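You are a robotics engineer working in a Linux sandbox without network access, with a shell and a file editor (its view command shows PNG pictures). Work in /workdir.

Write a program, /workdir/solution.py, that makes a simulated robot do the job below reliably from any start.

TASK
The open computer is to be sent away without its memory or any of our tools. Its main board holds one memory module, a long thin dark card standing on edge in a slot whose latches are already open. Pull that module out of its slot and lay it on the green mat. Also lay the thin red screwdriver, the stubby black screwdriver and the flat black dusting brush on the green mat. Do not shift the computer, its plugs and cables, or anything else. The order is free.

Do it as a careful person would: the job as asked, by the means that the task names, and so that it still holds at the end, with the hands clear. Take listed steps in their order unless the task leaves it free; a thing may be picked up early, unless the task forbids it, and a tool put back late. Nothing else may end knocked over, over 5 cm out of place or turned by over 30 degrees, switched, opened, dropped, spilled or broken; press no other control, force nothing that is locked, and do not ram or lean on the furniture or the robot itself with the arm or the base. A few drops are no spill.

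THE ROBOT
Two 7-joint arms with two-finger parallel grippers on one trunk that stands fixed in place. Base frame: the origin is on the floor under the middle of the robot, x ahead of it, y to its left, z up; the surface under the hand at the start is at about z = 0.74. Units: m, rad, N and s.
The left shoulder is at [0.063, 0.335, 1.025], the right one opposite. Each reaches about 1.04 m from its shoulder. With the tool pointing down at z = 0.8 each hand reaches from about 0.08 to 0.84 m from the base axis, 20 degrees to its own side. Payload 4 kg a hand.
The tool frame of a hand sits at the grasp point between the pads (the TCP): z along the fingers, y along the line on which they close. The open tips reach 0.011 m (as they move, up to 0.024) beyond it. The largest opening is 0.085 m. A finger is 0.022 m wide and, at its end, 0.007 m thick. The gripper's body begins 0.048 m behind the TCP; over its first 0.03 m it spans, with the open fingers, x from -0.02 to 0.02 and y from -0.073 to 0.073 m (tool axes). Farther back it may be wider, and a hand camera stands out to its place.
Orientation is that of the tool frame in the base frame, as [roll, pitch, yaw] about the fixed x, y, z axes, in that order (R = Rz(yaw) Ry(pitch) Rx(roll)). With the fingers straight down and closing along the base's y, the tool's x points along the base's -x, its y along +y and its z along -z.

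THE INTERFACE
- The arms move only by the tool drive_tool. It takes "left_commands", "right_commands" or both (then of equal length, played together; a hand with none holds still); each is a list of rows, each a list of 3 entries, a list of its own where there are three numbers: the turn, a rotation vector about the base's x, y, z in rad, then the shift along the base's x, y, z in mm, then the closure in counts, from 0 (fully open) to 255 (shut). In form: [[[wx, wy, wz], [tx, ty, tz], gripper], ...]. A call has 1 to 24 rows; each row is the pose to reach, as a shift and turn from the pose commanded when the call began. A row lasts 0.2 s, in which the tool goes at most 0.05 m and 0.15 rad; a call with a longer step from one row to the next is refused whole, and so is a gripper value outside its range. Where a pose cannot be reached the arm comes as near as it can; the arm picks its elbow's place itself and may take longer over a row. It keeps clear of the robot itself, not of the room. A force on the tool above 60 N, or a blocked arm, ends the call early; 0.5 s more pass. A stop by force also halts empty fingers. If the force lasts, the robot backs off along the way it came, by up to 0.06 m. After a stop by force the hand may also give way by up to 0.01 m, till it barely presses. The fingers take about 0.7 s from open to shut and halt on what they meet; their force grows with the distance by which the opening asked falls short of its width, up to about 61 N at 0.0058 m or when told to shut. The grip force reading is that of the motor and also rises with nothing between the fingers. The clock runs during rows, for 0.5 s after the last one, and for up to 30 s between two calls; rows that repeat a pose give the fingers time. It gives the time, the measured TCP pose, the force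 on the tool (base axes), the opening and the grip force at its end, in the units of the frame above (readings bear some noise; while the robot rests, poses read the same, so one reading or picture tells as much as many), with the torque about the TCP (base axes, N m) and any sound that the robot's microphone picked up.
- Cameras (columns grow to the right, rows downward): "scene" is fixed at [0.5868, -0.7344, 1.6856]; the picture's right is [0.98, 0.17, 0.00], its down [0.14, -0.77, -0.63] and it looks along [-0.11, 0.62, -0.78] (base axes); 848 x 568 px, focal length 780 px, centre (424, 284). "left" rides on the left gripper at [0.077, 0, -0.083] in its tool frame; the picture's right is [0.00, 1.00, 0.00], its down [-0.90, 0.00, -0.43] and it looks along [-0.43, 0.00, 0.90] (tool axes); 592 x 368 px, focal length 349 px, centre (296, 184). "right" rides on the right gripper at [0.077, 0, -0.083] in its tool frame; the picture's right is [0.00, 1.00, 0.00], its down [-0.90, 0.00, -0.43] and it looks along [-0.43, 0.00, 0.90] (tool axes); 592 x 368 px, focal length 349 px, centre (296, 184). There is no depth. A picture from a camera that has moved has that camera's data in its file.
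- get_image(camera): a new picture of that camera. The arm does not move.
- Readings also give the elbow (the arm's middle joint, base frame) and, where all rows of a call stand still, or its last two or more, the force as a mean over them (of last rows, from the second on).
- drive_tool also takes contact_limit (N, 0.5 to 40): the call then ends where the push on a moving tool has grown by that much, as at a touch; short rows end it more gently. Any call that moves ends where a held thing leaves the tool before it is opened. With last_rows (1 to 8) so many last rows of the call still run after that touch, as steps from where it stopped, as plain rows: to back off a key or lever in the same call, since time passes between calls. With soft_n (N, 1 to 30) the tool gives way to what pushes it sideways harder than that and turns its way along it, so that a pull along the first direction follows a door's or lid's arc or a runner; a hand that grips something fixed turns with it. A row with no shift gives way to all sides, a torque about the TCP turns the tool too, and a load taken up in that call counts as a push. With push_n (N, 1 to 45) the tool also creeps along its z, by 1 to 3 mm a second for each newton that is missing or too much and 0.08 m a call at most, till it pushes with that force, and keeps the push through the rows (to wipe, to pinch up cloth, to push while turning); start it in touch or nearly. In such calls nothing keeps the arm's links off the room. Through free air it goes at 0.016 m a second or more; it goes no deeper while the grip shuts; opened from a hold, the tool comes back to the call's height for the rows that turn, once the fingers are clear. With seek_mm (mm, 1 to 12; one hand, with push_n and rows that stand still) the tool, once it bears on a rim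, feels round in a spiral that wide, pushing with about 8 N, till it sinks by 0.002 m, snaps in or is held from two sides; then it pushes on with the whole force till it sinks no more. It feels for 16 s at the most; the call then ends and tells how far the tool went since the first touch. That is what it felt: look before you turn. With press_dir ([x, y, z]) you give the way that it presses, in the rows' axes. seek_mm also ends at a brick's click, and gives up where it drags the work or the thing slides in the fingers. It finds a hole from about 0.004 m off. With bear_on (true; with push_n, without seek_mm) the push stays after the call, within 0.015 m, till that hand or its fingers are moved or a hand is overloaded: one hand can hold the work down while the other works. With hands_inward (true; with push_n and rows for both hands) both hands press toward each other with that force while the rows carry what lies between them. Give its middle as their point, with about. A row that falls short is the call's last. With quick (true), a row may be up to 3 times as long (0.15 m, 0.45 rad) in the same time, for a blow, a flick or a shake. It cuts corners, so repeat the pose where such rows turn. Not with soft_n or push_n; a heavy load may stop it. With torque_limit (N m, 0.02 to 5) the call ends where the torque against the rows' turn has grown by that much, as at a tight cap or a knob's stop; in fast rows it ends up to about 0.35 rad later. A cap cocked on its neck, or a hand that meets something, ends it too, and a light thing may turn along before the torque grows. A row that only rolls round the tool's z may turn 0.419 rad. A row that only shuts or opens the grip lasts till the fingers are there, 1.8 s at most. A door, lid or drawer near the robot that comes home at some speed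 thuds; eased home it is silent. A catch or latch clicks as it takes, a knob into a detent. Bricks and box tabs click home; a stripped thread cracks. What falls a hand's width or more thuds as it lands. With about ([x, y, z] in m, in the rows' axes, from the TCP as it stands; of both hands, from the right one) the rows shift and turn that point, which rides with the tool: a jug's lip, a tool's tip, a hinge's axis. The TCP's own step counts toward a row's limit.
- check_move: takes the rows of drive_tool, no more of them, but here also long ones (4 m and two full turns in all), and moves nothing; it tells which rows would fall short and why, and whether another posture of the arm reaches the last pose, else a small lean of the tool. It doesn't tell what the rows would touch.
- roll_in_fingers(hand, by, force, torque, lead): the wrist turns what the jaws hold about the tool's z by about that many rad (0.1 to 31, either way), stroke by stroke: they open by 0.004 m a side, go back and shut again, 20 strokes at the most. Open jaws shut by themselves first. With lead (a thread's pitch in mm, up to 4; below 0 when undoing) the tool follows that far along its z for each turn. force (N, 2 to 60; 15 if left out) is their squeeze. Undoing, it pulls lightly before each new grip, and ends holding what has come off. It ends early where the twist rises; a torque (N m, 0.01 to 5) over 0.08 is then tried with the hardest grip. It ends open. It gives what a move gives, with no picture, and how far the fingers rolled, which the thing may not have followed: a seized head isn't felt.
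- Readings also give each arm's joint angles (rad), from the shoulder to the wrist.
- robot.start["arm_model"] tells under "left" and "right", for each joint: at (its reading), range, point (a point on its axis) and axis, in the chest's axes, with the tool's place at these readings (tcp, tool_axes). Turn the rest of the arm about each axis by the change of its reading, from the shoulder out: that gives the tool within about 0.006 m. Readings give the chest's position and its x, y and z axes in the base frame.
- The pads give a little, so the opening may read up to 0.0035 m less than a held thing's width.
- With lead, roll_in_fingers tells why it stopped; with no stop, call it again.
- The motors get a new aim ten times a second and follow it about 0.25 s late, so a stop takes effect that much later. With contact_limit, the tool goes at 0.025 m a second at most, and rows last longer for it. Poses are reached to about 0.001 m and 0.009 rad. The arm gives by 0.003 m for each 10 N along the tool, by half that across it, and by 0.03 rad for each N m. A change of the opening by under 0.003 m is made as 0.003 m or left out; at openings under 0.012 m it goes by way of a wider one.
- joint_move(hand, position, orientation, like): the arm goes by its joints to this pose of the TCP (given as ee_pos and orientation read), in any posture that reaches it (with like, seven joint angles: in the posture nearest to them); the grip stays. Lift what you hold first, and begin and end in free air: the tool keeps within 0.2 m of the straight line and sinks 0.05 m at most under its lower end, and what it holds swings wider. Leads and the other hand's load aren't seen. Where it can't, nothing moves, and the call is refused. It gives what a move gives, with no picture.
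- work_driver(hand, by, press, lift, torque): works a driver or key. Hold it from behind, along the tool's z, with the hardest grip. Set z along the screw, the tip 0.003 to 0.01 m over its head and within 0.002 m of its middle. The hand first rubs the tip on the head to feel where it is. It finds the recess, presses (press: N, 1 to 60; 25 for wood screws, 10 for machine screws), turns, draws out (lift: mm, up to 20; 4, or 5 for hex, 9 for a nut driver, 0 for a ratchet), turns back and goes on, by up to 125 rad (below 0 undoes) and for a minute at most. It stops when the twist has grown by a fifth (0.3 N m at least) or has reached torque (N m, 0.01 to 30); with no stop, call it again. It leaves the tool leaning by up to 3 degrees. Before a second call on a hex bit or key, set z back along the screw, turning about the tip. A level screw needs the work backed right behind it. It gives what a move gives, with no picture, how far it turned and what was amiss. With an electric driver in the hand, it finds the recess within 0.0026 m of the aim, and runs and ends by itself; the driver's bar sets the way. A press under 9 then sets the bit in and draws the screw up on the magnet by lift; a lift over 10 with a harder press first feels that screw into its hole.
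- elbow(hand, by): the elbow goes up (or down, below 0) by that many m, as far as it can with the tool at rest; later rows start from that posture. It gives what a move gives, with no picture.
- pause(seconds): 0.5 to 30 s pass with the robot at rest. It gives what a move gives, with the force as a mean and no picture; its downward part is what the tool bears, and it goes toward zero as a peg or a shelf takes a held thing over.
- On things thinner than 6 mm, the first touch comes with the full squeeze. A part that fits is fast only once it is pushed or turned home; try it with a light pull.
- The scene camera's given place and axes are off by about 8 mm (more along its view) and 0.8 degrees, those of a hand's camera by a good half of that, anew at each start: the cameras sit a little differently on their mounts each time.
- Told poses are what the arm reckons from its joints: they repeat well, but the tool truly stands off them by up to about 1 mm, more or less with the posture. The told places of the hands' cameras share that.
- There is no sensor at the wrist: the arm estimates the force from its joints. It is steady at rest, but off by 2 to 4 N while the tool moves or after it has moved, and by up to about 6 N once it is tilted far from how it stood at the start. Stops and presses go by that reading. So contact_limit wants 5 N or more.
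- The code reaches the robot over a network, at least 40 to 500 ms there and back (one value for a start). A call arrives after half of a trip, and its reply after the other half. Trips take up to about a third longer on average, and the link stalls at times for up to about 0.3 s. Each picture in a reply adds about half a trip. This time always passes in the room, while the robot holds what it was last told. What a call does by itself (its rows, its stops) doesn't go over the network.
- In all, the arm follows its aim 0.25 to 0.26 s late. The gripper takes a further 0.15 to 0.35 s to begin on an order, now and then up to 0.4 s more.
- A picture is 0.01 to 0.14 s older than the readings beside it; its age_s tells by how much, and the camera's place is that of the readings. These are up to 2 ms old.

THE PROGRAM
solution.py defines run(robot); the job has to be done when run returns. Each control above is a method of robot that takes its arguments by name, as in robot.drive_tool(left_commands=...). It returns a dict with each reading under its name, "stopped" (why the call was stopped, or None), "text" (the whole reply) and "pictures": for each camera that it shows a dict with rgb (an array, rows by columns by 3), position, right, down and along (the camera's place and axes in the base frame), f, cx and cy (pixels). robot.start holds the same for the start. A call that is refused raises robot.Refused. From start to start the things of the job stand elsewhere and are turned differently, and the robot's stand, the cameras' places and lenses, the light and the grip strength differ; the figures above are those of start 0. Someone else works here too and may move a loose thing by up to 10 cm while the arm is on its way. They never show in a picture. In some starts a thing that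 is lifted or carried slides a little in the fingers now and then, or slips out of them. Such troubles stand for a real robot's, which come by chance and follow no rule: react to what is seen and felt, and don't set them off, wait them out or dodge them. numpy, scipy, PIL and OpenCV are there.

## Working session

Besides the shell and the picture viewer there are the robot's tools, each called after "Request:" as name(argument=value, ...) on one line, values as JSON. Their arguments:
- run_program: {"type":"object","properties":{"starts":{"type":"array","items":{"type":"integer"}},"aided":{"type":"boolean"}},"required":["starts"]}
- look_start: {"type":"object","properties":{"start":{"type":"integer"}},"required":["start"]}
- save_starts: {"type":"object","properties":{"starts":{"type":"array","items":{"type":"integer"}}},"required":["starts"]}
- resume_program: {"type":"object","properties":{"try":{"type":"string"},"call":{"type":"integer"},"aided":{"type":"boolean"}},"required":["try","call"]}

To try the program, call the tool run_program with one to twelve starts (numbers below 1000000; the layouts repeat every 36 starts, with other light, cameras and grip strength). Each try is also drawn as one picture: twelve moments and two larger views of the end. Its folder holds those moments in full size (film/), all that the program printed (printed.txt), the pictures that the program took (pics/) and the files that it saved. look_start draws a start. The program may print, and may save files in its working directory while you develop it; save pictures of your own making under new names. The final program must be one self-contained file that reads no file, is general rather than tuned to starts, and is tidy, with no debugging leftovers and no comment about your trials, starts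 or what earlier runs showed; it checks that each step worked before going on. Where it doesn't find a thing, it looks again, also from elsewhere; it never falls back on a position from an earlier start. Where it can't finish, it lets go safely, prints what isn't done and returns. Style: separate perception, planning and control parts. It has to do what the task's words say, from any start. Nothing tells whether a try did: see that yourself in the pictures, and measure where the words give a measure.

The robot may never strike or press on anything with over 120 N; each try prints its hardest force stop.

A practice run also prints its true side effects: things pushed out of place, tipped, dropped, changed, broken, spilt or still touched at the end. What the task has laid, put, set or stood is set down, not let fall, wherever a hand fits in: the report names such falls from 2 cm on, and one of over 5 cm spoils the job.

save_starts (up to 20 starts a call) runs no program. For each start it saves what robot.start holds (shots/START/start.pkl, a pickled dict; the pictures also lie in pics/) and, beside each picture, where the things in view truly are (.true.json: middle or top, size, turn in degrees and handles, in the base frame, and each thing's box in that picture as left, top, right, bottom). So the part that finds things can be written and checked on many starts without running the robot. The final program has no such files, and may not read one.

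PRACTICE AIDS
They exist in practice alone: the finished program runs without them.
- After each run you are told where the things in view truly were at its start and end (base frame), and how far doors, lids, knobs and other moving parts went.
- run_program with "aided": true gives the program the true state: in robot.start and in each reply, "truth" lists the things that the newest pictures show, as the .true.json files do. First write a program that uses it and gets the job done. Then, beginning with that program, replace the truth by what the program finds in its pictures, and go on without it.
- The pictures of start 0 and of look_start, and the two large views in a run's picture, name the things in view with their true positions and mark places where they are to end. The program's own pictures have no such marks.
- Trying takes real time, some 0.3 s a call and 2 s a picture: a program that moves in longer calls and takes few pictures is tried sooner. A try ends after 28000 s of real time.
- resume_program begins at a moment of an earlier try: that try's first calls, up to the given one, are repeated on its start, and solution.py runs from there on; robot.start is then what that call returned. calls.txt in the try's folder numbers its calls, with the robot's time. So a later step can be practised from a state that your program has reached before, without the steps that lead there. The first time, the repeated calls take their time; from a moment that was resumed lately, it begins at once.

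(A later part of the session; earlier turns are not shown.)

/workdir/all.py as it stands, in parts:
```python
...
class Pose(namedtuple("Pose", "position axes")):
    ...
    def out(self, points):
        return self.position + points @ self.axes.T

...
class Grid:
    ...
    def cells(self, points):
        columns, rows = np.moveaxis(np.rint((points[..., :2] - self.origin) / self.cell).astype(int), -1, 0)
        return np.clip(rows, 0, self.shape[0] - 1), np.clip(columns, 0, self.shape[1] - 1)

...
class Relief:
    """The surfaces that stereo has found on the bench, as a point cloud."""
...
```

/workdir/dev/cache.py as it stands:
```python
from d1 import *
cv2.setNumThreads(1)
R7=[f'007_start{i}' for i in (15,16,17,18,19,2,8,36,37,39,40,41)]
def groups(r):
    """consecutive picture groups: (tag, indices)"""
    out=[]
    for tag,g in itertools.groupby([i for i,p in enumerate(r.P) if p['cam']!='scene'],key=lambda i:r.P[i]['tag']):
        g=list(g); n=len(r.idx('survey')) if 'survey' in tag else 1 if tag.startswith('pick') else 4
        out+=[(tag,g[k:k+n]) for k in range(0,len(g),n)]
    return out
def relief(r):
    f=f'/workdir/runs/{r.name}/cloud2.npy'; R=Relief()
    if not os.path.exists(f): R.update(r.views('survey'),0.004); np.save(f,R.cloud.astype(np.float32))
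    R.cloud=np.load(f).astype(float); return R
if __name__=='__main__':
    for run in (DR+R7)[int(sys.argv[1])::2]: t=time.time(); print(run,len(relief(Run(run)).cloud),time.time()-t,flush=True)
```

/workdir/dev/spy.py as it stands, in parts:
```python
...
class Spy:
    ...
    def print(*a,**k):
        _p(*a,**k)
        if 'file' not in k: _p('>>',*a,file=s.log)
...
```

```bash
cd /workdir; dev/lb 017_start120 | cut -c1-170 | head -70; grep -h "^plan" runs/017_start11[2-9]/log.txt | cut -c1-130
```

```text
      l [0.3865, -0.0185, 1.0208] F [-1.3, 1.0, 0.2] op 0.0 28.0 
>> stubby black screwdriver: stopped in row 4 (left hand): the held th
TRUE [0.41, -0.014, 0.911] 4.0 0 [0.895, 0.928]
seen [0.4098, -0.0137, 0.9077] yaw 3 sl -1 r -0
  plan l 0.7 cost 1.2 crowd 0.5 deep 1@-9,35,17 at -26,0,13 z0.921 Z -2,0,-100 Y -5,100,0 op 44,35
      l [0.7336, 0.3218, 0.7688] F [-1.5, 0.7, -0.1] op 0.0352 54.9 {'contact_limit': 6}
TRUE [0.752, 0.342, 0.758] 45.0 0 [0.742, 0.775]
seen [0.3947, -0.1787, 0.8078] yaw 90 sl 0 r -0
  plan l -0.2 cost 0.3 crowd 0.3 deep -11@0,-22,24 at 0,0,18 z0.826 Z 0,0,-100 Y -100,0,0 op 30,12
      l [0.616, 0.2684, 0.7667] F [-1.1, 1.5, 0.5] op 0.0124 54.7 {'contact_limit': 6}
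TRUE [0.601, 0.284, 0.747] 45.0 0 [0.742, 0.753]
seen [0.4608, -0.162, 0.7727] yaw 90 sl 0 r 90
  plan l 6.7 cost 5.7 crowd 3.7 deep -13@-8,12,24 at 50,24,0 z0.797 Z 0,0,-100 Y -100,0,0 op 10,3 F
      l [0.4605, -0.1116, 0.8228] F [-0.7, 0.4, -1.3] op 0.0 39.1 
>> memory module: stopped in row 10 (left hand): the held thing left t
TRUE [0.458, -0.162, 0.764] -180.0 93 [0.762, 0.767]
seen [0.4583, -0.1614, 0.7641] yaw -89 sl 0 r -0
plan None
>> memory module: no way to bring it to the mat has been found
seen [0.4582, -0.1614, 0.7643] yaw -89 sl -0 r 0
  plan l 14.9 cost 15.2 crowd 9.9 deep -2@-8,-29,21 at -48,0,23 z0.787 Z 0,9,-100 Y -100,-3,0 op 48,30
>> memory module: the fingers shut to 0 mm
>> memory module: the arm fell short
TRUE [0.462, -0.163, 0.765] 180.0 93 [0.762, 0.767]
seen [0.4616, -0.1621, 0.7644] yaw -92 sl -0 r -0
  plan l 18.0 cost 18.1 crowd 14.6 deep 14@84,-22,-80 at -46,0,24 z0.788 Z 1,18,-98 Y 100,-4,0 op 39,30
seen [0.4624, -0.1623, 0.7645] yaw -92 sl -0 r -0
  plan r 21.2 cost 20.4 crowd 10.6 deep 4@-9,-32,18 at -54,5,19 z0.784 Z -26,-16,-95 Y -97,3,26 op 39,30
      r [0.4746, -0.1099, 0.7982] F [-2.4, 1.0, 2.9] op 0.0404 0.0 {'contact_limit': 25.0}
seen [0.4753, -0.1621, 0.7514] yaw 88 sl 0 r 90
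  plan r 21.9 cost 20.4 crowd 16.7 deep 14@-8,-10,24 at -50,27,0 z0.778 Z 2,42,-91 Y 100,-4,0 op 10,3 F
      r [0.474, -0.2123, 0.792] F [0.5, -0.7, 3.9] op 0.01 0.1 {'contact_limit': 6}
seen [0.461, -0.1619, 0.7647] yaw -93 sl -0 r 0
  plan l 20.5 cost 20.5 crowd 10.9 deep 6@-18,44,-15 at -52,5,18 z0.783 Z -26,-7,-96 Y 96,-5,-26 op 39,30
>> memory module: no way to bring it to the mat has been found
>> The dusting brush lies on the mat.
>> The stubby black screwdriver lies on the mat.
>> The thin red screwdriver lies on the mat.
>> NOT DONE: the memory module has not been seen on the mat.
plan r 1.5 cost 1.0 crowd 0.0 deep -4@11,-31,21 at 34,0,21 z0.928 Z -7,15,-99 Y -91,-42,0 op 48,30
plan l 0.5 cost 0.5 crowd 0.1 deep 2@0,34,20 at -28,0,13 z0.923 Z -4,1,-100 Y 17,99,0 op 53,35
plan l -0.1 cost 0.3 crowd 0.0 deep 1@8,31,20 at -28,0,13 z0.923 Z -3,1,-100 Y 17,99,0 op 53,35
plan l -0.0 cost 0.2 crowd 0.2 deep -12@11,-17,24 at 0,0,18 z0.827 Z 0,0,-100 Y -100,0,0 op 30,12
plan l 7.2 cost 5.3 crowd 4.4 deep 0@9,18,14 at 24,24,0 z0.799 Z 0,0,-100 Y -100,0,0 op 10,3 F
plan r 1.9 cost 1.4 crowd 0.0 deep -2@-8,-24,21 at 36,0,22 z0.928 Z -6,-25,-97 Y -97,24,0 op 48,30
plan l 1.9 cost 1.9 crowd 0.3 deep 2@-3,-34,20 at -14,0,15 z0.921 Z -20,16,-97 Y -62,-78,0 op 53,35
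plan l 4.1 cost 4.5 crowd 2.5 deep 1@-3,-34,20 at -12,0,15 z0.923 Z -29,23,-93 Y -62,-78,0 op 53,35
plan l 3.9 cost 4.4 crowd 2.5 deep 3@-8,-26,20 at -34,0,15 z0.924 Z 24,-19,-95 Y -63,-78,0 op 53,35
plan l 0.1 cost 0.5 crowd 0.0 deep -12@-11,-15,24 at -2,0,19 z0.829 Z 0,-9,-100 Y -100,0,0 op 30,12
plan l 4.7 cost 4.6 crowd 2.6 deep -10@11,12,24 at 42,25,0 z0.800 Z 0,-9,-100 Y -100,0,0 op 10,3 F
plan r 2.4 cost 1.9 crowd 0.5 deep -3@-11,24,21 at 36,0,22 z0.929 Z 10,24,-97 Y 92,-38,0 op 48,30
plan l 2.4 cost 2.4 crowd 0.3 deep -2@6,-37,15 at -12,0,15 z0.923 Z -36,1,-93 Y -2,-100,0 op 53,35
plan l 2.3 cost 2.8 crowd 2.2 deep -1@-6,-40,15 at -34,0,13 z0.921 Z 7,0,-100 Y -2,-100,0 op 53,35
plan l 0.1 cost 0.5 crowd 0.0 deep -10@-8,-15,24 at -2,0,19 z0.827 Z 0,-9,-100 Y -100,0,0 op 30,12
plan l 5.2 cost 4.4 crowd 2.4 deep -12@11,10,24 at 42,25,0 z0.799 Z 0,-9,-100 Y -100,0,0 op 10,3 F
plan r 1.4 cost 0.9 crowd 0.0 deep -5@0,24,21 at 34,0,21 z0.928 Z 8,16,-98 Y -90,44,0 op 48,30
plan l 0.5 cost 0.4 crowd 0.3 deep -5@-6,-26,20 at -26,0,13 z0.921 Z -2,-2,-100 Y 62,-79,0 op 53,35
plan l -0.2 cost 0.3 crowd 0.2 deep -4@8,-24,20 at -26,0,13 z0.922 Z -2,-2,-100 Y 62,-78,0 op 53,35
plan l -0.2 cost 0.2 crowd 0.2 deep -12@-8,-22,24 at 0,0,18 z0.827 Z 0,0,-100 Y -100,0,0 op 30,12
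plan l 3.6 cost 3.6 crowd 1.1 deep -13@8,12,24 at 48,25,0 z0.799 Z 0,9,-100 Y -100,0,0 op 10,3 F
plan r 2.6 cost 1.3 crowd 0.0 deep -2@-11,24,21 at 36,0,22 z0.928 Z -3,-26,-97 Y -99,12,0 op 48,30
plan l 1.8 cost 1.8 crowd 0.7 deep -3@-3,24,20 at -16,0,14 z0.920 Z -21,0,-98 Y -1,-100,0 op 53,35
plan l 1.8 cost 2.3 crowd 0.7 deep -2@6,-37,15 at -14,0,15 z0.923 Z -28,0,-96 Y -2,-100,0 op 53,35
plan l 0.1 cost 0.5 crowd 0.1 deep -7@0,-12,24 at -2,0,19 z0.828 Z 0,-9,-100 Y -100,0,0 op 30,12
plan l 5.9 cost 5.4 crowd 3.0 deep -13@-11,12,24 at 52,25,0 z0.799 Z 0,-9,-100 Y -100,0,0 op 10,3 F
plan r 1.2 cost 0.5 crowd 0.0 deep -3@-3,21,21 at 32,0,20 z0.929 Z 0,9,-100 Y 100,-3,0 op 48,30
plan l 1.8 cost 1.8 crowd 0.4 deep -4@-6,-40,15 at -38,0,15 z0.925 Z 21,0,-98 Y -1,-100,0 op 53,35
plan l 2.2 cost 2.8 crowd 2.0 deep -2@0,24,20 at -18,0,13 z0.920 Z -10,0,-99 Y -2,-100,0 op 53,35
plan l 0.1 cost 0.6 crowd 0.0 deep -7@-6,-34,20 at -26,0,13 z0.930 Z -29,6,-96 Y 19,98,0 op 53,35
plan l -0.5 cost 0.0 crowd 0.0 deep -10@-8,-22,24 at 0,0,18 z0.827 Z 0,0,-100 Y -100,0,0 op 30,12
plan r 3.9 cost 3.5 crowd 1.5 deep -9@3,-12,24 at -50,24,0 z0.798 Z 0,0,-100 Y 100,0,0 op 10,3 F
plan r 3.5 cost 3.0 crowd 2.5 deep -3@11,22,21 at 32,0,20 z0.928 Z 1,8,-100 Y -100,9,0 op 48,30
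plan l 1.2 cost 1.1 crowd 0.3 deep 3@6,-34,20 at -24,3,13 z0.921 Z 5,28,-96 Y -24,94,26 op 53,35
plan l 1.6 cost 2.0 crowd 0.8 deep 4@6,-34,20 at -22,4,14 z0.923 Z 14,30,-94 Y -25,93,26 op 53,35
plan l -0.0 cost 0.3 crowd 0.3 deep -10@-8,-15,24 at 0,0,18 z0.828 Z 0,0,-100 Y -100,0,0 op 30,12
plan l 7.0 cost 6.2 crowd 3.7 deep -7@-11,12,24 at -48,25,0 z0.800 Z 0,-9,-100 Y -100,0,0 op 10,3 F
plan r 1.7 cost 1.0 crowd 0.1 deep -2@-8,-29,21 at 34,0,21 z0.929 Z 7,15,-99 Y 91,-41,0 op 48,30
plan l 1.6 cost 1.6 crowd 0.3 deep 1@-3,-34,20 at -36,-4,14 z0.925 Z -16,-23,-96 Y -21,-94,26 op 53,35
plan l 1.3 cost 1.8 crowd 0.7 deep 1@-3,-34,20 at -30,-4,14 z0.922 Z -19,-22,-96 Y -21,-94,26 op 53,35
plan l 0.1 cost 0.5 crowd 0.5 deep -13@3,-15,24 at 0,0,18 z0.827 Z 0,0,-100 Y -100,0,0 op 30,12
plan l 5.4 cost 4.1 crowd 1.6 deep -13@0,-10,24 at 48,25,0 z0.799 Z 0,9,-100 Y -100,0,0 op 10,3 F
```

```bash
cd /workdir; dev/ll 017_start120 165 | awk '/plan l 14.9/{on=1} on' | grep -v "op 0.085. 0.[012]  *$\|^standing\|^search\|-- close" | head -64; diff src_v2/40_plan.py src/40_plan.py | grep '^<' | cut -c3-
```

```text
plan l 14.9 cost 15.2 crowd 9.9 deep -2@-8,-29,21 at -48,0,23 z0.787 Z 0,9,-100 Y -100,-3,0 op 48,30
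-- pick memory module
  725.9 drive l [0.4569, -0.1132, 0.9897] F [-0.9, 1.3, -0.5] op 0.0484 0.1   
  731.4 drive l [0.4576, -0.1137, 0.8953] F [-1.4, 0.2, -0.8] op 0.0484 0.1 {'contact_limit': 10}  
  735.2 drive l [0.4564, -0.1142, 0.8321] F [-1.4, -0.1, 0.0] op 0.0484 0.1 {'contact_limit': 10}  
confirms True 0.46
  739.6 drive l [0.4622, -0.1166, 0.7891] F [4.2, -2.9, 7.3] op 0.0516 4.7 {'contact_limit': 25.0}  
confirms True 0.33
  742.0 drive l [0.4659, -0.119, 0.7978] F [8.0, -3.5, 16.3] op 0.0 44.7   
  744.8 drive l [0.4618, -0.1198, 0.7965] F [-5.5, 0.9, 0.8] op 0.0488 0.1   
>> memory module: the fingers shut to 0 mm
  748.4 drive l [0.404, -0.1831, 0.9704] F [-0.6, 1.4, -0.9] op 0.048 0.0   
>> memory module: the arm fell short
===== memory module
  750.4 drive l [0.392, -0.1647, 0.9805] F [-1.1, -0.3, -0.5] op 0.048 0.0   
    TRUTH four gigabyte memory module [0.462, -0.163, 0.765] 180.0 93 [0.762, 0.767]
located memory module [0.4616, -0.1621, 0.7644] yaw -92 sl -0 r -0
plan l 18.0 cost 18.1 crowd 14.6 deep 14@84,-22,-80 at -46,0,24 z0.788 Z 1,18,-98 Y 100,-4,0 op 39,30
-- pick memory module
  793.0 drive l [0.4635, -0.1167, 0.9901] F [-0.8, 1.4, 0.0] op 0.0388 0.0   
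  799.3 drive l [0.4637, -0.1164, 0.897] F [-0.6, 0.7, -0.2] op 0.0388 0.0 {'contact_limit': 10}  
  803.2 drive l [0.464, -0.1163, 0.8332] F [-1.7, -0.4, 1.6] op 0.0388 0.0 {'contact_limit': 10}  
confirms True 0.48
  807.0 drive l [0.4745, -0.1156, 0.7959] F [9.8, 2.3, 15.2] op 0.0416 7.5 {'contact_limit': 25.0}  
>> memory module: the hand met something on its way down
  812.6 drive l [0.3775, -0.1559, 0.9803] F [-1.5, 0.2, -1.1] op 0.0388 0.1   
  814.5 drive l [0.3478, -0.1688, 0.9771] F [-1.4, 0.9, -0.5] op 0.0388 0.1   
located memory module [0.4744, -0.162, 0.7509] yaw 88 sl 0 r 90
plan r 22.1 cost 20.0 crowd 15.8 deep 14@-8,-10,24 at -44,26,0 z0.777 Z 2,57,-82 Y 100,-4,0 op 10,3 F
located memory module [0.4624, -0.1623, 0.7645] yaw -92 sl -0 r -0
plan r 21.2 cost 20.4 crowd 10.6 deep 4@-9,-32,18 at -54,5,19 z0.784 Z -26,-16,-95 Y -97,3,26 op 39,30
-- pick memory module
  899.4 drive r [0.4692, -0.1085, 0.9896] F [-0.1, -0.1, 0.5] op 0.0392 0.1   
  904.9 drive r [0.4695, -0.1085, 0.8957] F [-0.7, 0.7, 0.8] op 0.0392 0.1 {'contact_limit': 10}  
  909.8 drive r [0.47, -0.1086, 0.8288] F [-0.7, 1.0, 0.3] op 0.0392 0.2 {'contact_limit': 10}  
  913.1 drive r [0.4746, -0.1099, 0.7982] F [-2.4, 1.0, 2.9] op 0.0404 0.0 {'contact_limit': 25.0} stopped in row 13 (right hand): the force on the tool changed by a
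  914.0 drive r [0.4747, -0.1097, 0.7992] F [-2.8, -0.4, 1.6] op 0.0404 0.2   
>> memory module: the hand met something on its way down
  919.6 drive r [0.3749, -0.207, 0.9774] F [1.8, -0.1, 0.9] op 0.0392 0.2   
  920.9 drive r [0.3587, -0.2222, 0.9768] F [1.8, -0.8, 0.0] op 0.0392 0.1   
located memory module [0.4753, -0.1621, 0.7514] yaw 88 sl 0 r 90
plan r 21.9 cost 20.4 crowd 16.7 deep 14@-8,-10,24 at -50,27,0 z0.778 Z 2,42,-91 Y 100,-4,0 op 10,3 F
-- pick memory module
  958.3 drive r [0.4734, -0.2127, 0.9902] F [1.4, 0.1, 0.2] op 0.01 0.0   
  963.9 drive r [0.4736, -0.2128, 0.8946] F [0.5, -0.3, 2.2] op 0.01 0.1 {'contact_limit': 10}  
  968.2 drive r [0.4732, -0.213, 0.823] F [-0.1, -0.6, 1.1] op 0.01 0.0 {'contact_limit': 10}  
  971.0 drive r [0.474, -0.2123, 0.792] F [0.5, -0.7, 3.9] op 0.01 0.1 {'contact_limit': 6} stopped in row 11 (right hand): the force on the tool changed by as mu 
  972.0 drive r [0.4724, -0.2118, 0.7924] F [1.3, 0.3, 1.7] op 0.0104 0.4   
>> memory module: the hand met something on its way down
  976.2 drive r [0.3817, -0.2702, 0.9771] F [1.0, -1.0, 0.4] op 0.01 0.0   
located memory module [0.4618, -0.1623, 0.7643] yaw -93 sl 0 r 0
plan l 19.6 cost 19.1 crowd 9.7 deep 2@11,26,23 at -52,0,23 z0.787 Z 0,-9,-100 Y 100,-5,0 op 39,30
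located memory module [0.461, -0.1619, 0.7647] yaw -93 sl -0 r 0
plan l 20.5 cost 20.5 crowd 10.9 deep 6@-18,44,-15 at -52,5,18 z0.783 Z -26,-7,-96 Y 96,-5,-26 op 39,30
-- pick memory module
  1063.5 drive l [0.4686, -0.1105, 0.9899] F [0.1, 1.5, -0.7] op 0.0388 0.0   
  1069.0 drive l [0.4687, -0.1104, 0.895] F [-0.2, 0.0, -0.6] op 0.0388 0.1 {'contact_limit': 10}  
  1073.0 drive l [0.4685, -0.1107, 0.8277] F [-1.1, -0.2, -1.6] op 0.0388 0.1 {'contact_limit': 10}  
confirms True 0.44
  1076.8 drive l [0.4755, -0.1136, 0.7944] F [3.8, -1.3, 19.2] op 0.0413 3.1 {'contact_limit': 25.0}  
>> memory module: the hand met something on its way down
  1083.2 drive l [0.4071, -0.1566, 0.9824] F [-0.8, 1.3, 1.1] op 0.0388 0.0   
  1085.2 drive l [0.3857, -0.1727, 0.9796] F [0.3, 2.4, -0.5] op 0.0388 0.0   
located memory module [0.4609, -0.162, 0.7645] yaw -93 sl -0 r 0
Grasp = namedtuple("Grasp", "cost pose pitch width opening by_faces")
def hand_points(opening):
    """Points on the hand's surface in the tool frame, close together on the fingertips."""
    for box in finger_boxes(opening) + HAND_BOXES:
        self.near = [ndimage.maximum_filter(self.heights, size) for size in (1, 3, 7)]
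        """How much of these points lies in, or close beside, what stands on the bench."""
        depths = [heights[cells] - points[..., 2] for heights in self.near]
        inside, touching, beside = (np.clip((depth - 0.003) / 0.005, 0, 1) for depth in depths)
        return (0.2 * inside + 0.05 * touching + 0.01 * beside + 0.5 * (depths[0] > 0.03)).sum(axis=-1)
        """Ways to take the thing, the best first; those like a failed one count as worse."""
        along, across, through = thing.axes.T
        by_faces = not shape.round and abs(through[2]) < abs(across[2])
        closing = unit(np.cross(UP, along)) if shape.round else through if by_faces else across
        rolls = np.radians((0, -15, 15, -30, 30) if shape.round or abs(closing[2]) > 0.15 else (0,))
        slacks = ((0.007, 0.0), (0.013, 0.6)) if by_faces else ((0.018, 0.0), (0.009, 0.6))
        options = []
        for (station, width), (slack, slack_cost) in itertools.product(shape.grips, slacks):
            height = 2 * shape.half_width(station) if by_faces else shape.thickness
            width = shape.thickness if by_faces else width
            points = hand_points(width + slack)
            for x, roll, pitch in itertools.product((along, -along), rolls, np.radians(np.arange(-45, 46, 5))):
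                y = closing if np.cross(x, closing)[2] < 0 else -closing
                square = np.column_stack([x, y, np.cross(x, y)]) @ turn((roll, 0, 0))
                axes = square @ turn((0, pitch, 0))
                lean = np.arccos(min(-axes[2, 2], 1))
                if lean > np.radians(52):
                    continue
                beyond = (min(height, 0.015 if by_faces else 0.028) - height / 2 - 0.011 * abs(np.sin(pitch))
                          + (0 if shape.round else width / 2 * abs(np.sin(roll))))
                tips = thing.position + station * along + beyond * square[:, 2]
                pose = Pose(tips - axes[:, 2] * tip_reach(width), axes)
                cost = (self.crowding(pose.out(points)) + slack_cost + 40 * abs(station - shape.grips[0, 0])
                        + 3 * abs(pitch) + 2 * lean + (0 if shape.round else 3 * abs(roll)))
                cost += sum(1.5 for old in failed if old.opening == width + slack
                            and norm(old.pose.position - pose.position) < 0.01)
                options.append(Grasp(cost, pose, pitch, width, width + slack, by_faces))
        return sorted(options, key=lambda grasp: grasp.cost)
    def release(self, side, shape, thing, grasp):
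        held = grasp.pose.into(thing.out(shape.body(0.008)))
        middle = grasp.pose.into(thing.position)
        hand = hand_points(grasp.opening)[::5]
            flat = turn(bearing(axes @ grasp.pose.axes.T @ thing.axes[:, 0]) * UP)
    def plan(self, shape, thing, handicaps, failed):
        grasps = self.grasps(shape, thing, failed)
        best = None
        for side, handicap in handicaps.items():
            tried = set()
            for grasp in grasps:
                if grasp.cost > 40 or len(tried) > 11 or (best and grasp.cost + handicap > best.cost + 0.6):
                    break
                kind = (round(grasp.pitch, 2), grasp.pose.axes[:, 0] @ thing.axes[:, 0] > 0)
                ends = np.array([grasp.pose.position, grasp.pose.at_height(HOVER_Z - 0.01).position])
                if kind in tried or not self.arm_fits(side, ends, grasp.pose.axes).all():
                release = self.release(side, shape, thing, grasp)
```

```bash
cd /workdir; for f in runs/010_start*/log.txt; do awk '/=====/{n=$2} /^plan/{p=$0} /^-- pick/{if(!(n in s)){s[n]=1; print n, p}}' $f; done | sort | cut -c1-150; grep -n "3.2, \[" src_v2/00_head.py; cat dev/t6.py dev/par dev/data.py dev/mkres.py
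```

```text
dusting plan ('left', 0.59, 1.07, 'pitch', 10, [0.034, -0.0, 0.021], 0.048, '[0.64, 0.276, 0.746] yaw 150 sl 0 r 0', 1.004)
dusting plan ('right', 1.06, 0.53, 'pitch', 5, [0.032, 0.0, 0.02], 0.048, '[0.56, 0.196, 0.746] yaw -75 sl 0 r 0', 1.007)
dusting plan ('right', 1.41, 0.94, 'pitch', -10, [0.034, 0.0, 0.021], 0.048, '[0.624, 0.196, 0.746] yaw -105 sl 0 r 0', 1.009)
dusting plan ('right', 1.54, 0.97, 'pitch', 10, [0.034, -0.0, 0.021], 0.048, '[0.624, 0.196, 0.746] yaw -105 sl 0 r 0', 1.006)
dusting plan ('right', 1.61, 0.92, 'pitch', 10, [0.034, 0.0, 0.021], 0.048, '[0.664, 0.14, 0.746] yaw -180 sl 0 r 0', 1.013)
dusting plan ('right', 2.72, 1.47, 'pitch', 15, [0.036, -0.0, 0.022], 0.048, '[0.712, 0.148, 0.746] yaw -165 sl 0 r 0', 1.012)
dusting plan ('right', 3.59, 0.89, 'pitch', 10, [0.034, -0.0, 0.021], 0.048, '[0.688, 0.156, 0.746] yaw -135 sl 0 r 0', 1.003)
memory plan ('left', 4.14, 4.44, 'pitch', 0, [0.05, 0.024, 0.0], 0.01, '[0.688, 0.252, 0.7436] yaw 90 sl 0 r 0', 0.997)
memory plan ('left', 5.16, 5.58, 'pitch', 0, [0.05, 0.024, 0.0], 0.01, '[0.608, 0.252, 0.7436] yaw 105 sl 0 r 0', 1.003)
memory plan ('left', 6.39, 6.83, 'pitch', -5, [0.048, 0.025, 0.0], 0.01, '[0.632, 0.252, 0.7436] yaw 120 sl 0 r 0', 0.997)
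memory plan ('left', 7.85, 7.86, 'pitch', 0, [0.05, 0.024, 0.0], 0.01, '[0.76, 0.244, 0.7436] yaw -90 sl 0 r 0', 1.004)
memory plan ('left', 9.4, 9.47, 'pitch', 10, [0.022, 0.026, -0.0], 0.01, '[0.808, 0.252, 0.7436] yaw 75 sl 0 r 0', 1.003)
memory plan ('left', 9.62, 9.26, 'pitch', -5, [0.048, 0.025, -0.0], 0.01, '[0.704, 0.188, 0.7436] yaw 135 sl 0 r 0', 1.003)
memory plan ('right', 5.26, 4.5, 'pitch', -5, [0.048, 0.025, 0.0], 0.01, '[0.68, 0.236, 0.7436] yaw 135 sl 0 r 0', 0.997)
stubby plan ('left', -0.25, 0.14, 'pitch', 0, [-0.026, -0.0, 0.013], 0.053, '[0.608, 0.22, 0.7595] yaw 45 sl 0 r 0', 1.015)
stubby plan ('left', -0.4, 0.05, 'pitch', 0, [-0.026, -0.0, 0.013], 0.053, '[0.704, 0.276, 0.7595] yaw 90 sl 0 r 0', 1.016)
stubby plan ('left', 0.15, 0.65, 'pitch', -5, [-0.034, 0.0, 0.013], 0.053, '[0.608, 0.284, 0.7595] yaw -150 sl 0 r 0', 1.018)
stubby plan ('left', 0.16, 0.67, 'pitch', -5, [-0.034, 0.0, 0.013], 0.053, '[0.608, 0.284, 0.7595] yaw -150 sl 0 r 0', 1.021)
stubby plan ('left', 0.39, 0.88, 'pitch', 0, [-0.032, 0.0, 0.013], 0.053, '[0.656, 0.292, 0.7595] yaw 45 sl 0 r 0', 1.015)
stubby plan ('left', 1.03, 1.53, 'pitch', 5, [-0.028, 0.0, 0.013], 0.053, '[0.656, 0.292, 0.7595] yaw 45 sl 0 r 0', 1.017)
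stubby plan ('left', 2.06, 2.51, 'pitch', 15, [-0.038, -0.0, 0.015], 0.053, '[0.776, 0.308, 0.7595] yaw 15 sl 0 r 0', 1.021)
thin plan ('left', -0.21, 0.19, 'pitch', 0, [0.0, 0.0, 0.018], 0.03, '[0.616, 0.22, 0.748] yaw -45 sl 0 r 0', 1.003)
thin plan ('left', -0.47, 0.02, 'pitch', 0, [-0.0, 0.0, 0.018], 0.03, '[0.632, 0.284, 0.748] yaw -30 sl 0 r 0', 0.997)
thin plan ('left', -0.47, 0.03, 'pitch', 0, [-0.0, 0.0, 0.018], 0.03, '[0.624, 0.292, 0.748] yaw -30 sl 0 r 0', 0.996)
thin plan ('left', 0.06, 0.48, 'pitch', 5, [-0.002, 0.0, 0.019], 0.03, '[0.768, 0.292, 0.748] yaw -30 sl 0 r 0', 0.996)
thin plan ('left', 0.06, 0.55, 'pitch', 5, [-0.002, 0.0, 0.019], 0.03, '[0.672, 0.292, 0.748] yaw -30 sl 0 r 0', 0.998)
thin plan ('left', 0.08, 0.51, 'pitch', 5, [-0.002, 0.0, 0.019], 0.03, '[0.728, 0.284, 0.748] yaw -30 sl 0 r 0', 0.997)
thin plan ('left', 0.21, 0.52, 'pitch', 0, [-0.0, 0.0, 0.018], 0.03, '[0.584, 0.26, 0.748] yaw -105 sl 0 r 0', 1.002)
147:               3.2, [(offset, 30) for offset in (0, 6, -6, 12, -12, 18, -18, 24, -24, 30, -30, 40, -40, 50, -50)],
from t5 import *
ims=[]
for c in list(cases(sys.argv[2],only='plan'))[int(sys.argv[1])::2]:
    P=planner(c); F=[]
    for k in range(2):
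        p=P.plan(c['s'],c['th'],{'left':0,'right':0},F,80)
        print(c['run'][9:],p and p.side[0]+' '+desc(P,c,p.grasp),flush=True)
        if not p or seated(c['s'],c['th']): break
        F.append(p.grasp)
#!/bin/bash
export OMP_NUM_THREADS=1 OPENBLAS_NUM_THREADS=1
s=$1; shift
python $s 0 "$@" > o0 2>&1 & python $s 1 "$@" > o1 2>&1; wait; cat o0 o1
import pickle,sys,glob,os,time
SRC=sorted(glob.glob('/workdir/src/*.py'))
exec(compile(''.join(open(f).read() for f in SRC),'/workdir/all.py','exec'))
open('/workdir/all.py','w').write(''.join(open(f).read() for f in SRC))
np.set_printoptions(precision=4,suppress=True,linewidth=200)
RUNS=['004_start1']+[f'005_start{i}' for i in [0]+list(range(2,13))]
KEY={STUBBY:'stubby screwdriver',RED:'small red screwdriver',BRUSH:'dusting brush',MODULE:'four gigabyte memory module'}
def raw(run):
    P=pickle.load(open(f'/workdir/runs/{run}/pics.pkl','rb'))
    return P
def dec(p):
    q=dict(p); q['rgb']=cv2.imdecode(p['rgb'],1); return q
def mounts(run,P):
    f=f'/workdir/runs/{run}/mounts.pkl'
    if not os.path.exists(f):
        m={}
        for s in('left','right'):
            V=[View(dec(p),p['opening']) for p in P if p['tag']=='survey' and p['cam']==s]
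            m[s]=calibrate_mount(V)
        pickle.dump(m,open(f,'wb'))
    return pickle.load(open(f,'rb'))
class Run:
    def __init__(s,run):
        s.name=run; s.P=raw(run); s.m=mounts(run,s.P); s.truths=[]; t={}
        for p in s.P:
            t=dict(t); t.update({x['name']:x for x in p['truth'] or []}); s.truths.append(t)
    def idx(s,tag,cam=None): return [i for i,p in enumerate(s.P) if p['tag']==tag and p['cam']!='scene' and cam in(None,p['cam'])]
    def view(s,i): p=s.P[i]; return View(dec(p),p['opening'],s.m[p['cam']])
    def views(s,tag,cam=None): return [s.view(i) for i in s.idx(tag,cam)]
    def true(s,shape,i):
        t=s.truths[i][KEY[shape]]; y=np.radians(t['yaw']+(90 if shape in(RED,MODULE) else 0))
        R=turn(y*UP)
        if shape is MODULE and t['tilt']<45: R=R@turn((np.pi/2,0,0))
        return Pose(np.array(t['centre']),R)
def tile(ims,cols,out):
    ims=list(ims)
    h=max(i.shape[0] for i in ims); w=max(i.shape[1] for i in ims)
    ims=[cv2.copyMakeBorder(i if i.ndim==3 else cv2.cvtColor(i,cv2.COLOR_GRAY2BGR),0,h-i.shape[0]+2,0,w-i.shape[1]+2,0) for i in ims]
    while len(ims)%cols: ims.append(ims[0]*0)
    cv2.imwrite(out,np.vstack([np.hstack(ims[i:i+cols]) for i in range(0,len(ims),cols)]))
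def bgr(v,g=0.7,label=None):
    im=(255*(v.rgb[:,:,::-1]/255.)**g).astype(np.uint8).copy()
    if label: cv2.putText(im,str(label),(5,20),0,0.6,(0,255,255),2)
    return im
# prepare resume cases: mkres.py k SHAPE run...
from rp import *
import json
s=eval(sys.argv[2]); out={}
for run in sys.argv[3:][int(sys.argv[1])::2]:
    r=Run(run); relief(r); first=None; on=False; t=None
    for l in open(f'/workdir/runs/{run}/log.txt'):
        if l.startswith('located '+s.name) and not first: first=parse_pose(l)
        if first and ('TEST DROP' in l or l.startswith('>>') and 'left the tool' in l): on=True
        if on and re.match(r'  \d',l): t=float(l.split()[0])
        if on and l.startswith('  pic'): i=int(l.split()[1]); break
    call=min(((abs(float(l.split()[1])-t),int(l.split()[0])) for l in open(f'/workdir/runs/{run}/calls.txt') if l[0].isdigit()))[1]
    out[round(10*t)]=(run,sys.argv[2],[[first.position.tolist(),first.axes.tolist()],r.truths[min(i+7,len(r.P)-1)][KEY[s]]['centre']]); print(run,call,t)
json.dump(out,open(f'cases{sys.argv[1]}.json','w'))
```

```bash
cd /workdir/dev; cat t5.py rp.py; cat > h1.py <<'E'
from data import *
def plans(run):
    f=open(f'/workdir/runs/{run}/plans.pk','rb'); out=[]
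    while True:
        try: out.append(pickle.load(f))
        except EOFError: return out
c=[c for c in plans('017_start120') if 'memory' in c['shape']][2]
H=c['heights']; G=Relief.GRID; off=np.array([-0.05,0.10,0])
xs=np.arange(0.452,0.60,0.004)
print('     ',' '.join(f'{int(round(1000*x))%100:3d}' for x in xs))
for y in np.arange(-0.168,-0.385,-0.004):
    print(f'{1000*y:5.0f}',' '.join((lambda h:f'{h:3.0f}' if h>1 else '  .')(1000*(H[G.cells(np.array([x,y,0])+off)]-0.756)) for x in xs))
E
python h1.py
```

```text
from t4 import *
def desc(P,c,g):
    pts=g.pose.out(hand_points(g.opening,g.width)); d=P.layers[0][P.grid.cells(pts)]-pts[:,2]; k=np.argsort(d)[-4]
    return f"cost {g.cost:.1f} crowd {P.crowding(pts):.1f} deep {1000*d[k]:.0f}@{(1000*hand_points(g.opening,g.width)[k]).round()} at {(1000*c['th'].into(g.pose.position)).round()} z {g.pose.axes[:,2].round(2)} y {g.pose.axes[:,1].round(2)} op {g.opening} w {g.width:.3f} {'F' if g.by_faces else ''}"
def draw(c,g):
    im,h=show(c); th=c['th']; pts=g.pose.out(hand_points(g.opening,g.width)); d=c['heights'][Relief.GRID.cells(pts)]-pts[:,2]
    for p,q,dd in zip(pts,hand_points(g.opening,g.width),d):
        if q[2]>0.015 or dd>0.003: cv2.circle(h,(int(184+(p[0]-th.position[0])*1840),int(184-(p[1]-th.position[1])*1840)),2,(255,0,255) if dd>0.003 else (0,0,0),-1)
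    return [im,h]
if __name__=='__main__':
  ims=[]
  for c in cases():
    P=planner(c); t=time.time(); p=P.plan(c['s'],c['th'],{'left':0,'right':0},[],80)
    print(c['run'][9:],c['shape'][:6],round(time.time()-t),p and p.side+' '+desc(P,c,p.grasp),flush=True)
    if p: ims+=draw(c,p.grasp)[1:]
  tile(ims,4,'a.png')
# replay: rebuild the bench at each plan call of a run from its log and pictures
from cache import *
import re,copy
def parse_pose(t):
    m=re.search(r'\[([^\]]*)\] yaw (\S+) sl (\S+) r (\S+)',t); p=np.array(eval(m[1])); y,s,r=np.radians([float(m[i]) for i in(2,3,4)])
    return Pose(p,turn(y*UP)@turn((0,-s,0))@turn((np.arcsin(np.clip(np.sin(r)/np.cos(s),-1,1)),0,0)))
def shape_of(t): return [s for s in KEY if s.name in t][0]
if __name__=='__main__':
  for run in sys.argv[2:][int(sys.argv[1])::2]:
    r=Run(run); B=Bench(); B.relief=relief(r); V=r.views('survey'); B.relief.shade(V); B.mat.update(V); del V
    G={I[-1]:(t,I) for t,I in groups(r)}; out=[]
    for l in open(f'/workdir/runs/{run}/log.txt'):
        if l.startswith('  pic'):
            i=int(l.split()[1])
            if i in G and G[i][0].startswith(('close','far')) and 'brush' not in G[i][0]:
                V=[r.view(k) for k in G[i][1]]
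                if V[0].at_height(V[0].K[:2,2],0.75)[1]<B.mat.middle[1]-0.08: B.relief.update(V,0.012*(0.21 if G[i][0][0]=='c' else 0.38))
        if l.startswith('located'):
            s=shape_of(l); th=parse_pose(l); B.relief.remove(s,th)
        if l.startswith('plan'): out.append(dict(shape=s.name,thing=tuple(th),pic=i,line=l[:40],heights=B.relief.heights(),mat=copy.deepcopy(B.mat.__dict__),cloud=B.relief.cloud[norm(B.relief.cloud-th.position,axis=1)<0.25].astype(np.float32) if 'None' in l or s is MODULE else None))
    pickle.dump(out,open(f'/workdir/runs/{run}/plans.pkl','wb')); print(run,len(out),flush=True)
       52  56  60  64  68  72  76  80  84  88  92  96   0   4   8  12  16  20  24  28  32  36  40  44  48  52  56  60  64  68  72  76  80  84  88  92  96
 -168 139 139 139 142 143 141 140 140 140 141 141  97  35  33  30  30  37  36  35  38  39  37  35  16   8   6   5   7   .   .   .   .   .   .   5   5   .
 -172  58  61 101 140 140  31 120  37  37 139 137  29  29  31  27  16   .  35  35  37  38  37  35  35   8   6   .   .   .   .   .   .   .   .   .   .   .
 -176   .   .   .   .  32  31  40  37  37  36  30  29  29  30  21  16   .   .   .  37  37  37  37  35  30  29   .   .   .   .   .   .   .   .   .   .   .
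 -180   .   .   .  29  32  40  40  39  37  28  28  23  23  22  22  21  19   .   .  36  33  38  39  38  32  30  23   .   .   .   .   .   .   .   .   .   .
 -184  27  27  28  49  49  49  44  45   5   4   3  18  22  22  22  20   3   2   2   2   2  33  40  38  34  30  25   .   .   .   .   .   .   .   .   .   .
 -188  28  28  29  30  54  13  12  12  12  13   5  14  21  21  21  20   3   2   2   2   2  27  40  38  36  32  31   .   .   .   .   .   .   .   .   .   .
 -192  28  29   2   1   1   2  13  15  15  16  14  11  11  10  10  10   8   4   2   4   6  10  40  39  38  34  31  30   .   .   .   .   .   .   .   .   .
 -196   2   2   2   1   1   2  17  17  18  17  14  10  10  10  10  10   .   .   .   9  10   6   6  31  40  37  36  31   .   .   .   .   .   .   .   .   .
 -200   1   1   1   2   2   3  14  16  19  10  10  10  11  10  10  11   .   .   .   9   9  10  10  29  37  39  38  33  32   3   3   6   6   6   6   .   .
 -204   3   3   6   6   8   2   2  16  19  10  10  10  11  11  11  11   .   .   .   9   9   9   8  28  34  40  39  37  32   3   3   7   7   7   7   7   7
 -208   5   7   7   7   5   2   2  38  38  10  10  10  11  11  10  11   .   .   .   8   7   3   3   2  30  41  39  39  35  34   4   4   6   6   5   5   5
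 -212   7   7   9   8   5   3   2  38  38  35  10  10  10  10  10  11   .   .   .   8   6   3   3   2   9  41  40  40  38  34   1   1   4   3   3   4   5
 -216   9   8   9  10   8   3   3  39  38  35  10  10  10  10  10  12   .   .   .   3   9  24  20   9   3   3  41  41  41  40   1   .   .   2   .   .   .
 -220  14   8   9   9   2   7  26  40  38  36  11  11  11  11  11  11   .   .   .   2  22  49  49   9   3   3  41  41  42  41  37  37  37  34   .   .   .
 -224  47  43   9   2   2   .   .  40  39  37  11  10  10  11  10  10   .   .   .   2  52  57  59  57  17  16  31  42  43  44  44  39   .   .   .   .   .
 -228  47  46  43  36   2   .   .  41  38  38  12  10  10  10  10  12   .   .   .   4  52  58  60  60  16   .   .  42  43  43  42  38   .   .   .   .   .
 -232  49  48  42  34  34  34  37  38  38  38  32  11  11  10  10  11   .   .   .   2  52  58  62  64  16   .   .  41  44  43  42  38   .   .   .   .   .
 -236  36  46  43  34  33  34  35  37  38  38  32  11  11  11  11  11   .   .   .   .  58  58  63  65  64   .   .  32  44  44  43  42  39   .   .   .   .
 -240  36  45  46  40  34  34  34  37  38  38  37  34  10  10  10  11   .   .   .   .  54  57  63  66  66   .   .   .  39  45  45  43  41   .   .   .   .
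 -244  32  32  47  40  37  34  34  36  38  38  38  11  10  10  10  11   .   .   .   9  52  55  62  66  68   .   .   .  39  45  46  46  41  33   .   .   .
 -248  32  32  41  45   .  34  34  34  38  39  38  11  11  11  11  11   .   .   .  13  54  56  62  66  67  72   .   .   .  46  47  47  46  40   .   .   .
 -252  33  33  39  47   .  31  31  31  39  39  38  12  11  11  11  10   .   .   .  12  49  56  58  66  67  78  62   .   .  48  48  48  47  47  60  59  57
 -256  47  48  42  42  34  35  29  29  31  40  39  38  11  10  10  10   .   .   .  12  49  53  58  67  68  69  66   .   .   .  48  48  49  50  60  60  59
 -260  47  48  48  40  38  37  29  29  31  41  39  38  37   .   .   .   .   .   .   3  45  50  59  67  70  71  68   .   .   .  48  49  49  52  62  61  61
 -264  48  48  47  40  39  38  47  47  44  46  39  38  37   .   .   .   .   .   .   3  30  50  57  67  67  70  70  70  69  44  48  49  50  63  61  61  61
 -268  47  47  47  47  46  46  46  44  44  48  41  38  38  11  11  11   .   .   .   3  23  43  57  62  65  68  70  69  69  44  44  50  53  62  60  60  70
 -272  47  47  47  48  46  46  45  44  44  47  45  39  39  11  11  11   .   .   .   3   5  40  57  61  65  67  69  69  68   .   .  49  66  60  60  60  71
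 -276  47  47  47  47  44  41  41  53  47  47  44  39  39  11  11  11   .   .   .   3   5   9   9  60  64  67  68  69  68  61  61  51  61  60  59  63  71
 -280  47  47  47  46  36  36  37  41  43  47  44  40  39  11  11  11  11   .   .   9   9   9   9  54  61  67  67  68  68  69  69  68  61  62  62  62  58
 -284  47  47  47  43  37  37  35  35  36  46  44  41  13  11  11  11  11   .   .   8   8   8   8  54  61  64  67  68  68  68  68  67  62  63  63  62  58
 -288  47  47  48  43  35  35  32  31  32  45  45  42  13  11  11  11  11   .   .   9   8   2   2   2  57  59  66  68  67  67  68  68  59  62  59  59  58
 -292  47  46  46  46  49  45  44  31  32  45  46  43  12  11  11  11  11   .   .   .   3   2   2   2   2  58  61  66  67  67  70  67  54  54  55  54  48
 -296  42  42  44  45  46  46  46  34  34  45  47  45  50  11  11  11  11   .   .   .   2   2   2   2   1   1  60  66  67  74  71  68  53  53  54  54  48
 -300  41  41  29  29  38  44  43  40  46  47  46  46  11  11  11  11  11   .   .   .   2   2   2   2   1   1  62  68  69  71  72  65  53  53  54  51  50
 -304  37  37  25  25  37  38  35  42  47  47  46  12  11  11  11  11  11   .   .   .   2   2   1   1   1   .   .  70  71  71  68  65  53  51  50  48  46
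 -308  33  32  32  33  35  35  35  44  47  47  11  11  11  11  11  11  11   .   .   .   2   2   1   1   1   .   .  73  73  72  68  55  54  51  50  48  46
 -312  45  31  32  33  35  36  36  45  47  42  11  11  11  11  11  11  11   .   .   .   3   3   2   2   3   .   .  75  75  75  68  54  54  51  51  49  47
 -316  46  32  32  33  35  38  42  44  39  37   9  11  11  11  11  11  11   .   .   .   3   3   2   1   3   4   4  76  76  76   .   .   .  53  52  52  49
 -320  45  33  31  31  35  39  42  41   9   9   9  10  11  11  11  11  11   .   .   .   2   2   1   .   .   .   .  78  76  76   .   .   .  47  47  51  49
 -324  27  27  25   4   4   4  36   7   7   8   9  10  10  11  11  11  10   .   .   .   2   2   1   1  53  55  55  76  76  76  71   .   .   .   .   .   .
 -328   4   4   4   3   3   2   5   6   7   7   7   8  10  17  14  11  10   .   .   .   2   3  61  61  60  55  55  77  77  75  69   .   .   .   .   .   .
 -332   3   3   4   1   1   3   3   4   4   4   4   6   9   9   9   9   5   .   .   .   2  70  68  64  67  62  78  76  76  72   .   .   .   .   .   .   .
 -336   3   3   2   .   .   .   2   3   3   3   4   4   7   9   9   9   3   .   2   2   2  71  67  67  68  62  77  75  77  68   .   .   .   .   .   .   .
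 -340   2   3   2   .   .   .   1   3   3   3   4   4  22  24  24  23  23   1   2   2   2  72  68  68  23  12  73  73  75  68   .   .   .   .   .   .   .
 -344   .   .   1   1   2   2   2   2   4   4   4  12  23  26  24  23  23   6   5   9  75  72  72  75  23  23  73  73  73  71   .   .   .   .   .   .   .
 -348   .   .   .   1   1   3   .   .   2   2   2   8  18  21  19  18   7   .   6   9  20  74  74  75  56  56  72  72  73  70   .   .   .   3   3   .   .
 -352   .   .   .   1   1   1   .   .   2   2   .   .   3   4  10  16   7   .   2  12  20  78  76  76  56  56  71  71  72   .   .   .   .   .   .   .   .
 -356  11  11  11  13  11  12  13  12  12  10   .   .   2   3   7   6   5   2   2  11  11  78  79  79  74  72  71  71  72   .   .   .   .   .   .   .   .
 -360  11  11  11  11  11  11  11  11  11  11   2   2   1   1   2   2   1   1   2   3   4  78  80  81  81  71  71  71   .   .   .   .   .   .   .   .   .
 -364  11  11  10  10  10  10  10  11  11  10   2   2   2   2   2   2   1   1   6   7   6  81  83  82  81  71  70  68   .   .   .   .   .   .   .   .   .
 -368   9   9   9  10  10  10  10  10  10  10  10   2   2   2   .   .   .   6   6   7   6   6  85  84  84  80  69   .   .   .   .   .   .   .   .   .   .
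 -372   3   3   3  11  11   9   9   9   9   9   9   1   1   1   .   .   .   8   7   7   6   5  80  87  87  95  65   .   .   .   .   .   .   .   .   .   .
 -376   3   3   3   8  10   9   9   9   9   9   9   1   .   .   2   2   2   8   9  10   5   4   4  84  87  92  92   .   .   .   .   .   .   .   .   .   .
 -380   4   6   6   8  10   9   9   9   9   9  10  10   .   .   2   1   1   6   8   8   8   4   3   3  92  90  90  90   .   .   .   .   .  16  14 109   .
 -384   6   7   7   8  10   8   .   9   9   9  10  10   5   2   2   .   .   6   6   6   7   8   4   4  87  90  91  91  91   .   . 113 115 116 114 115 114
```

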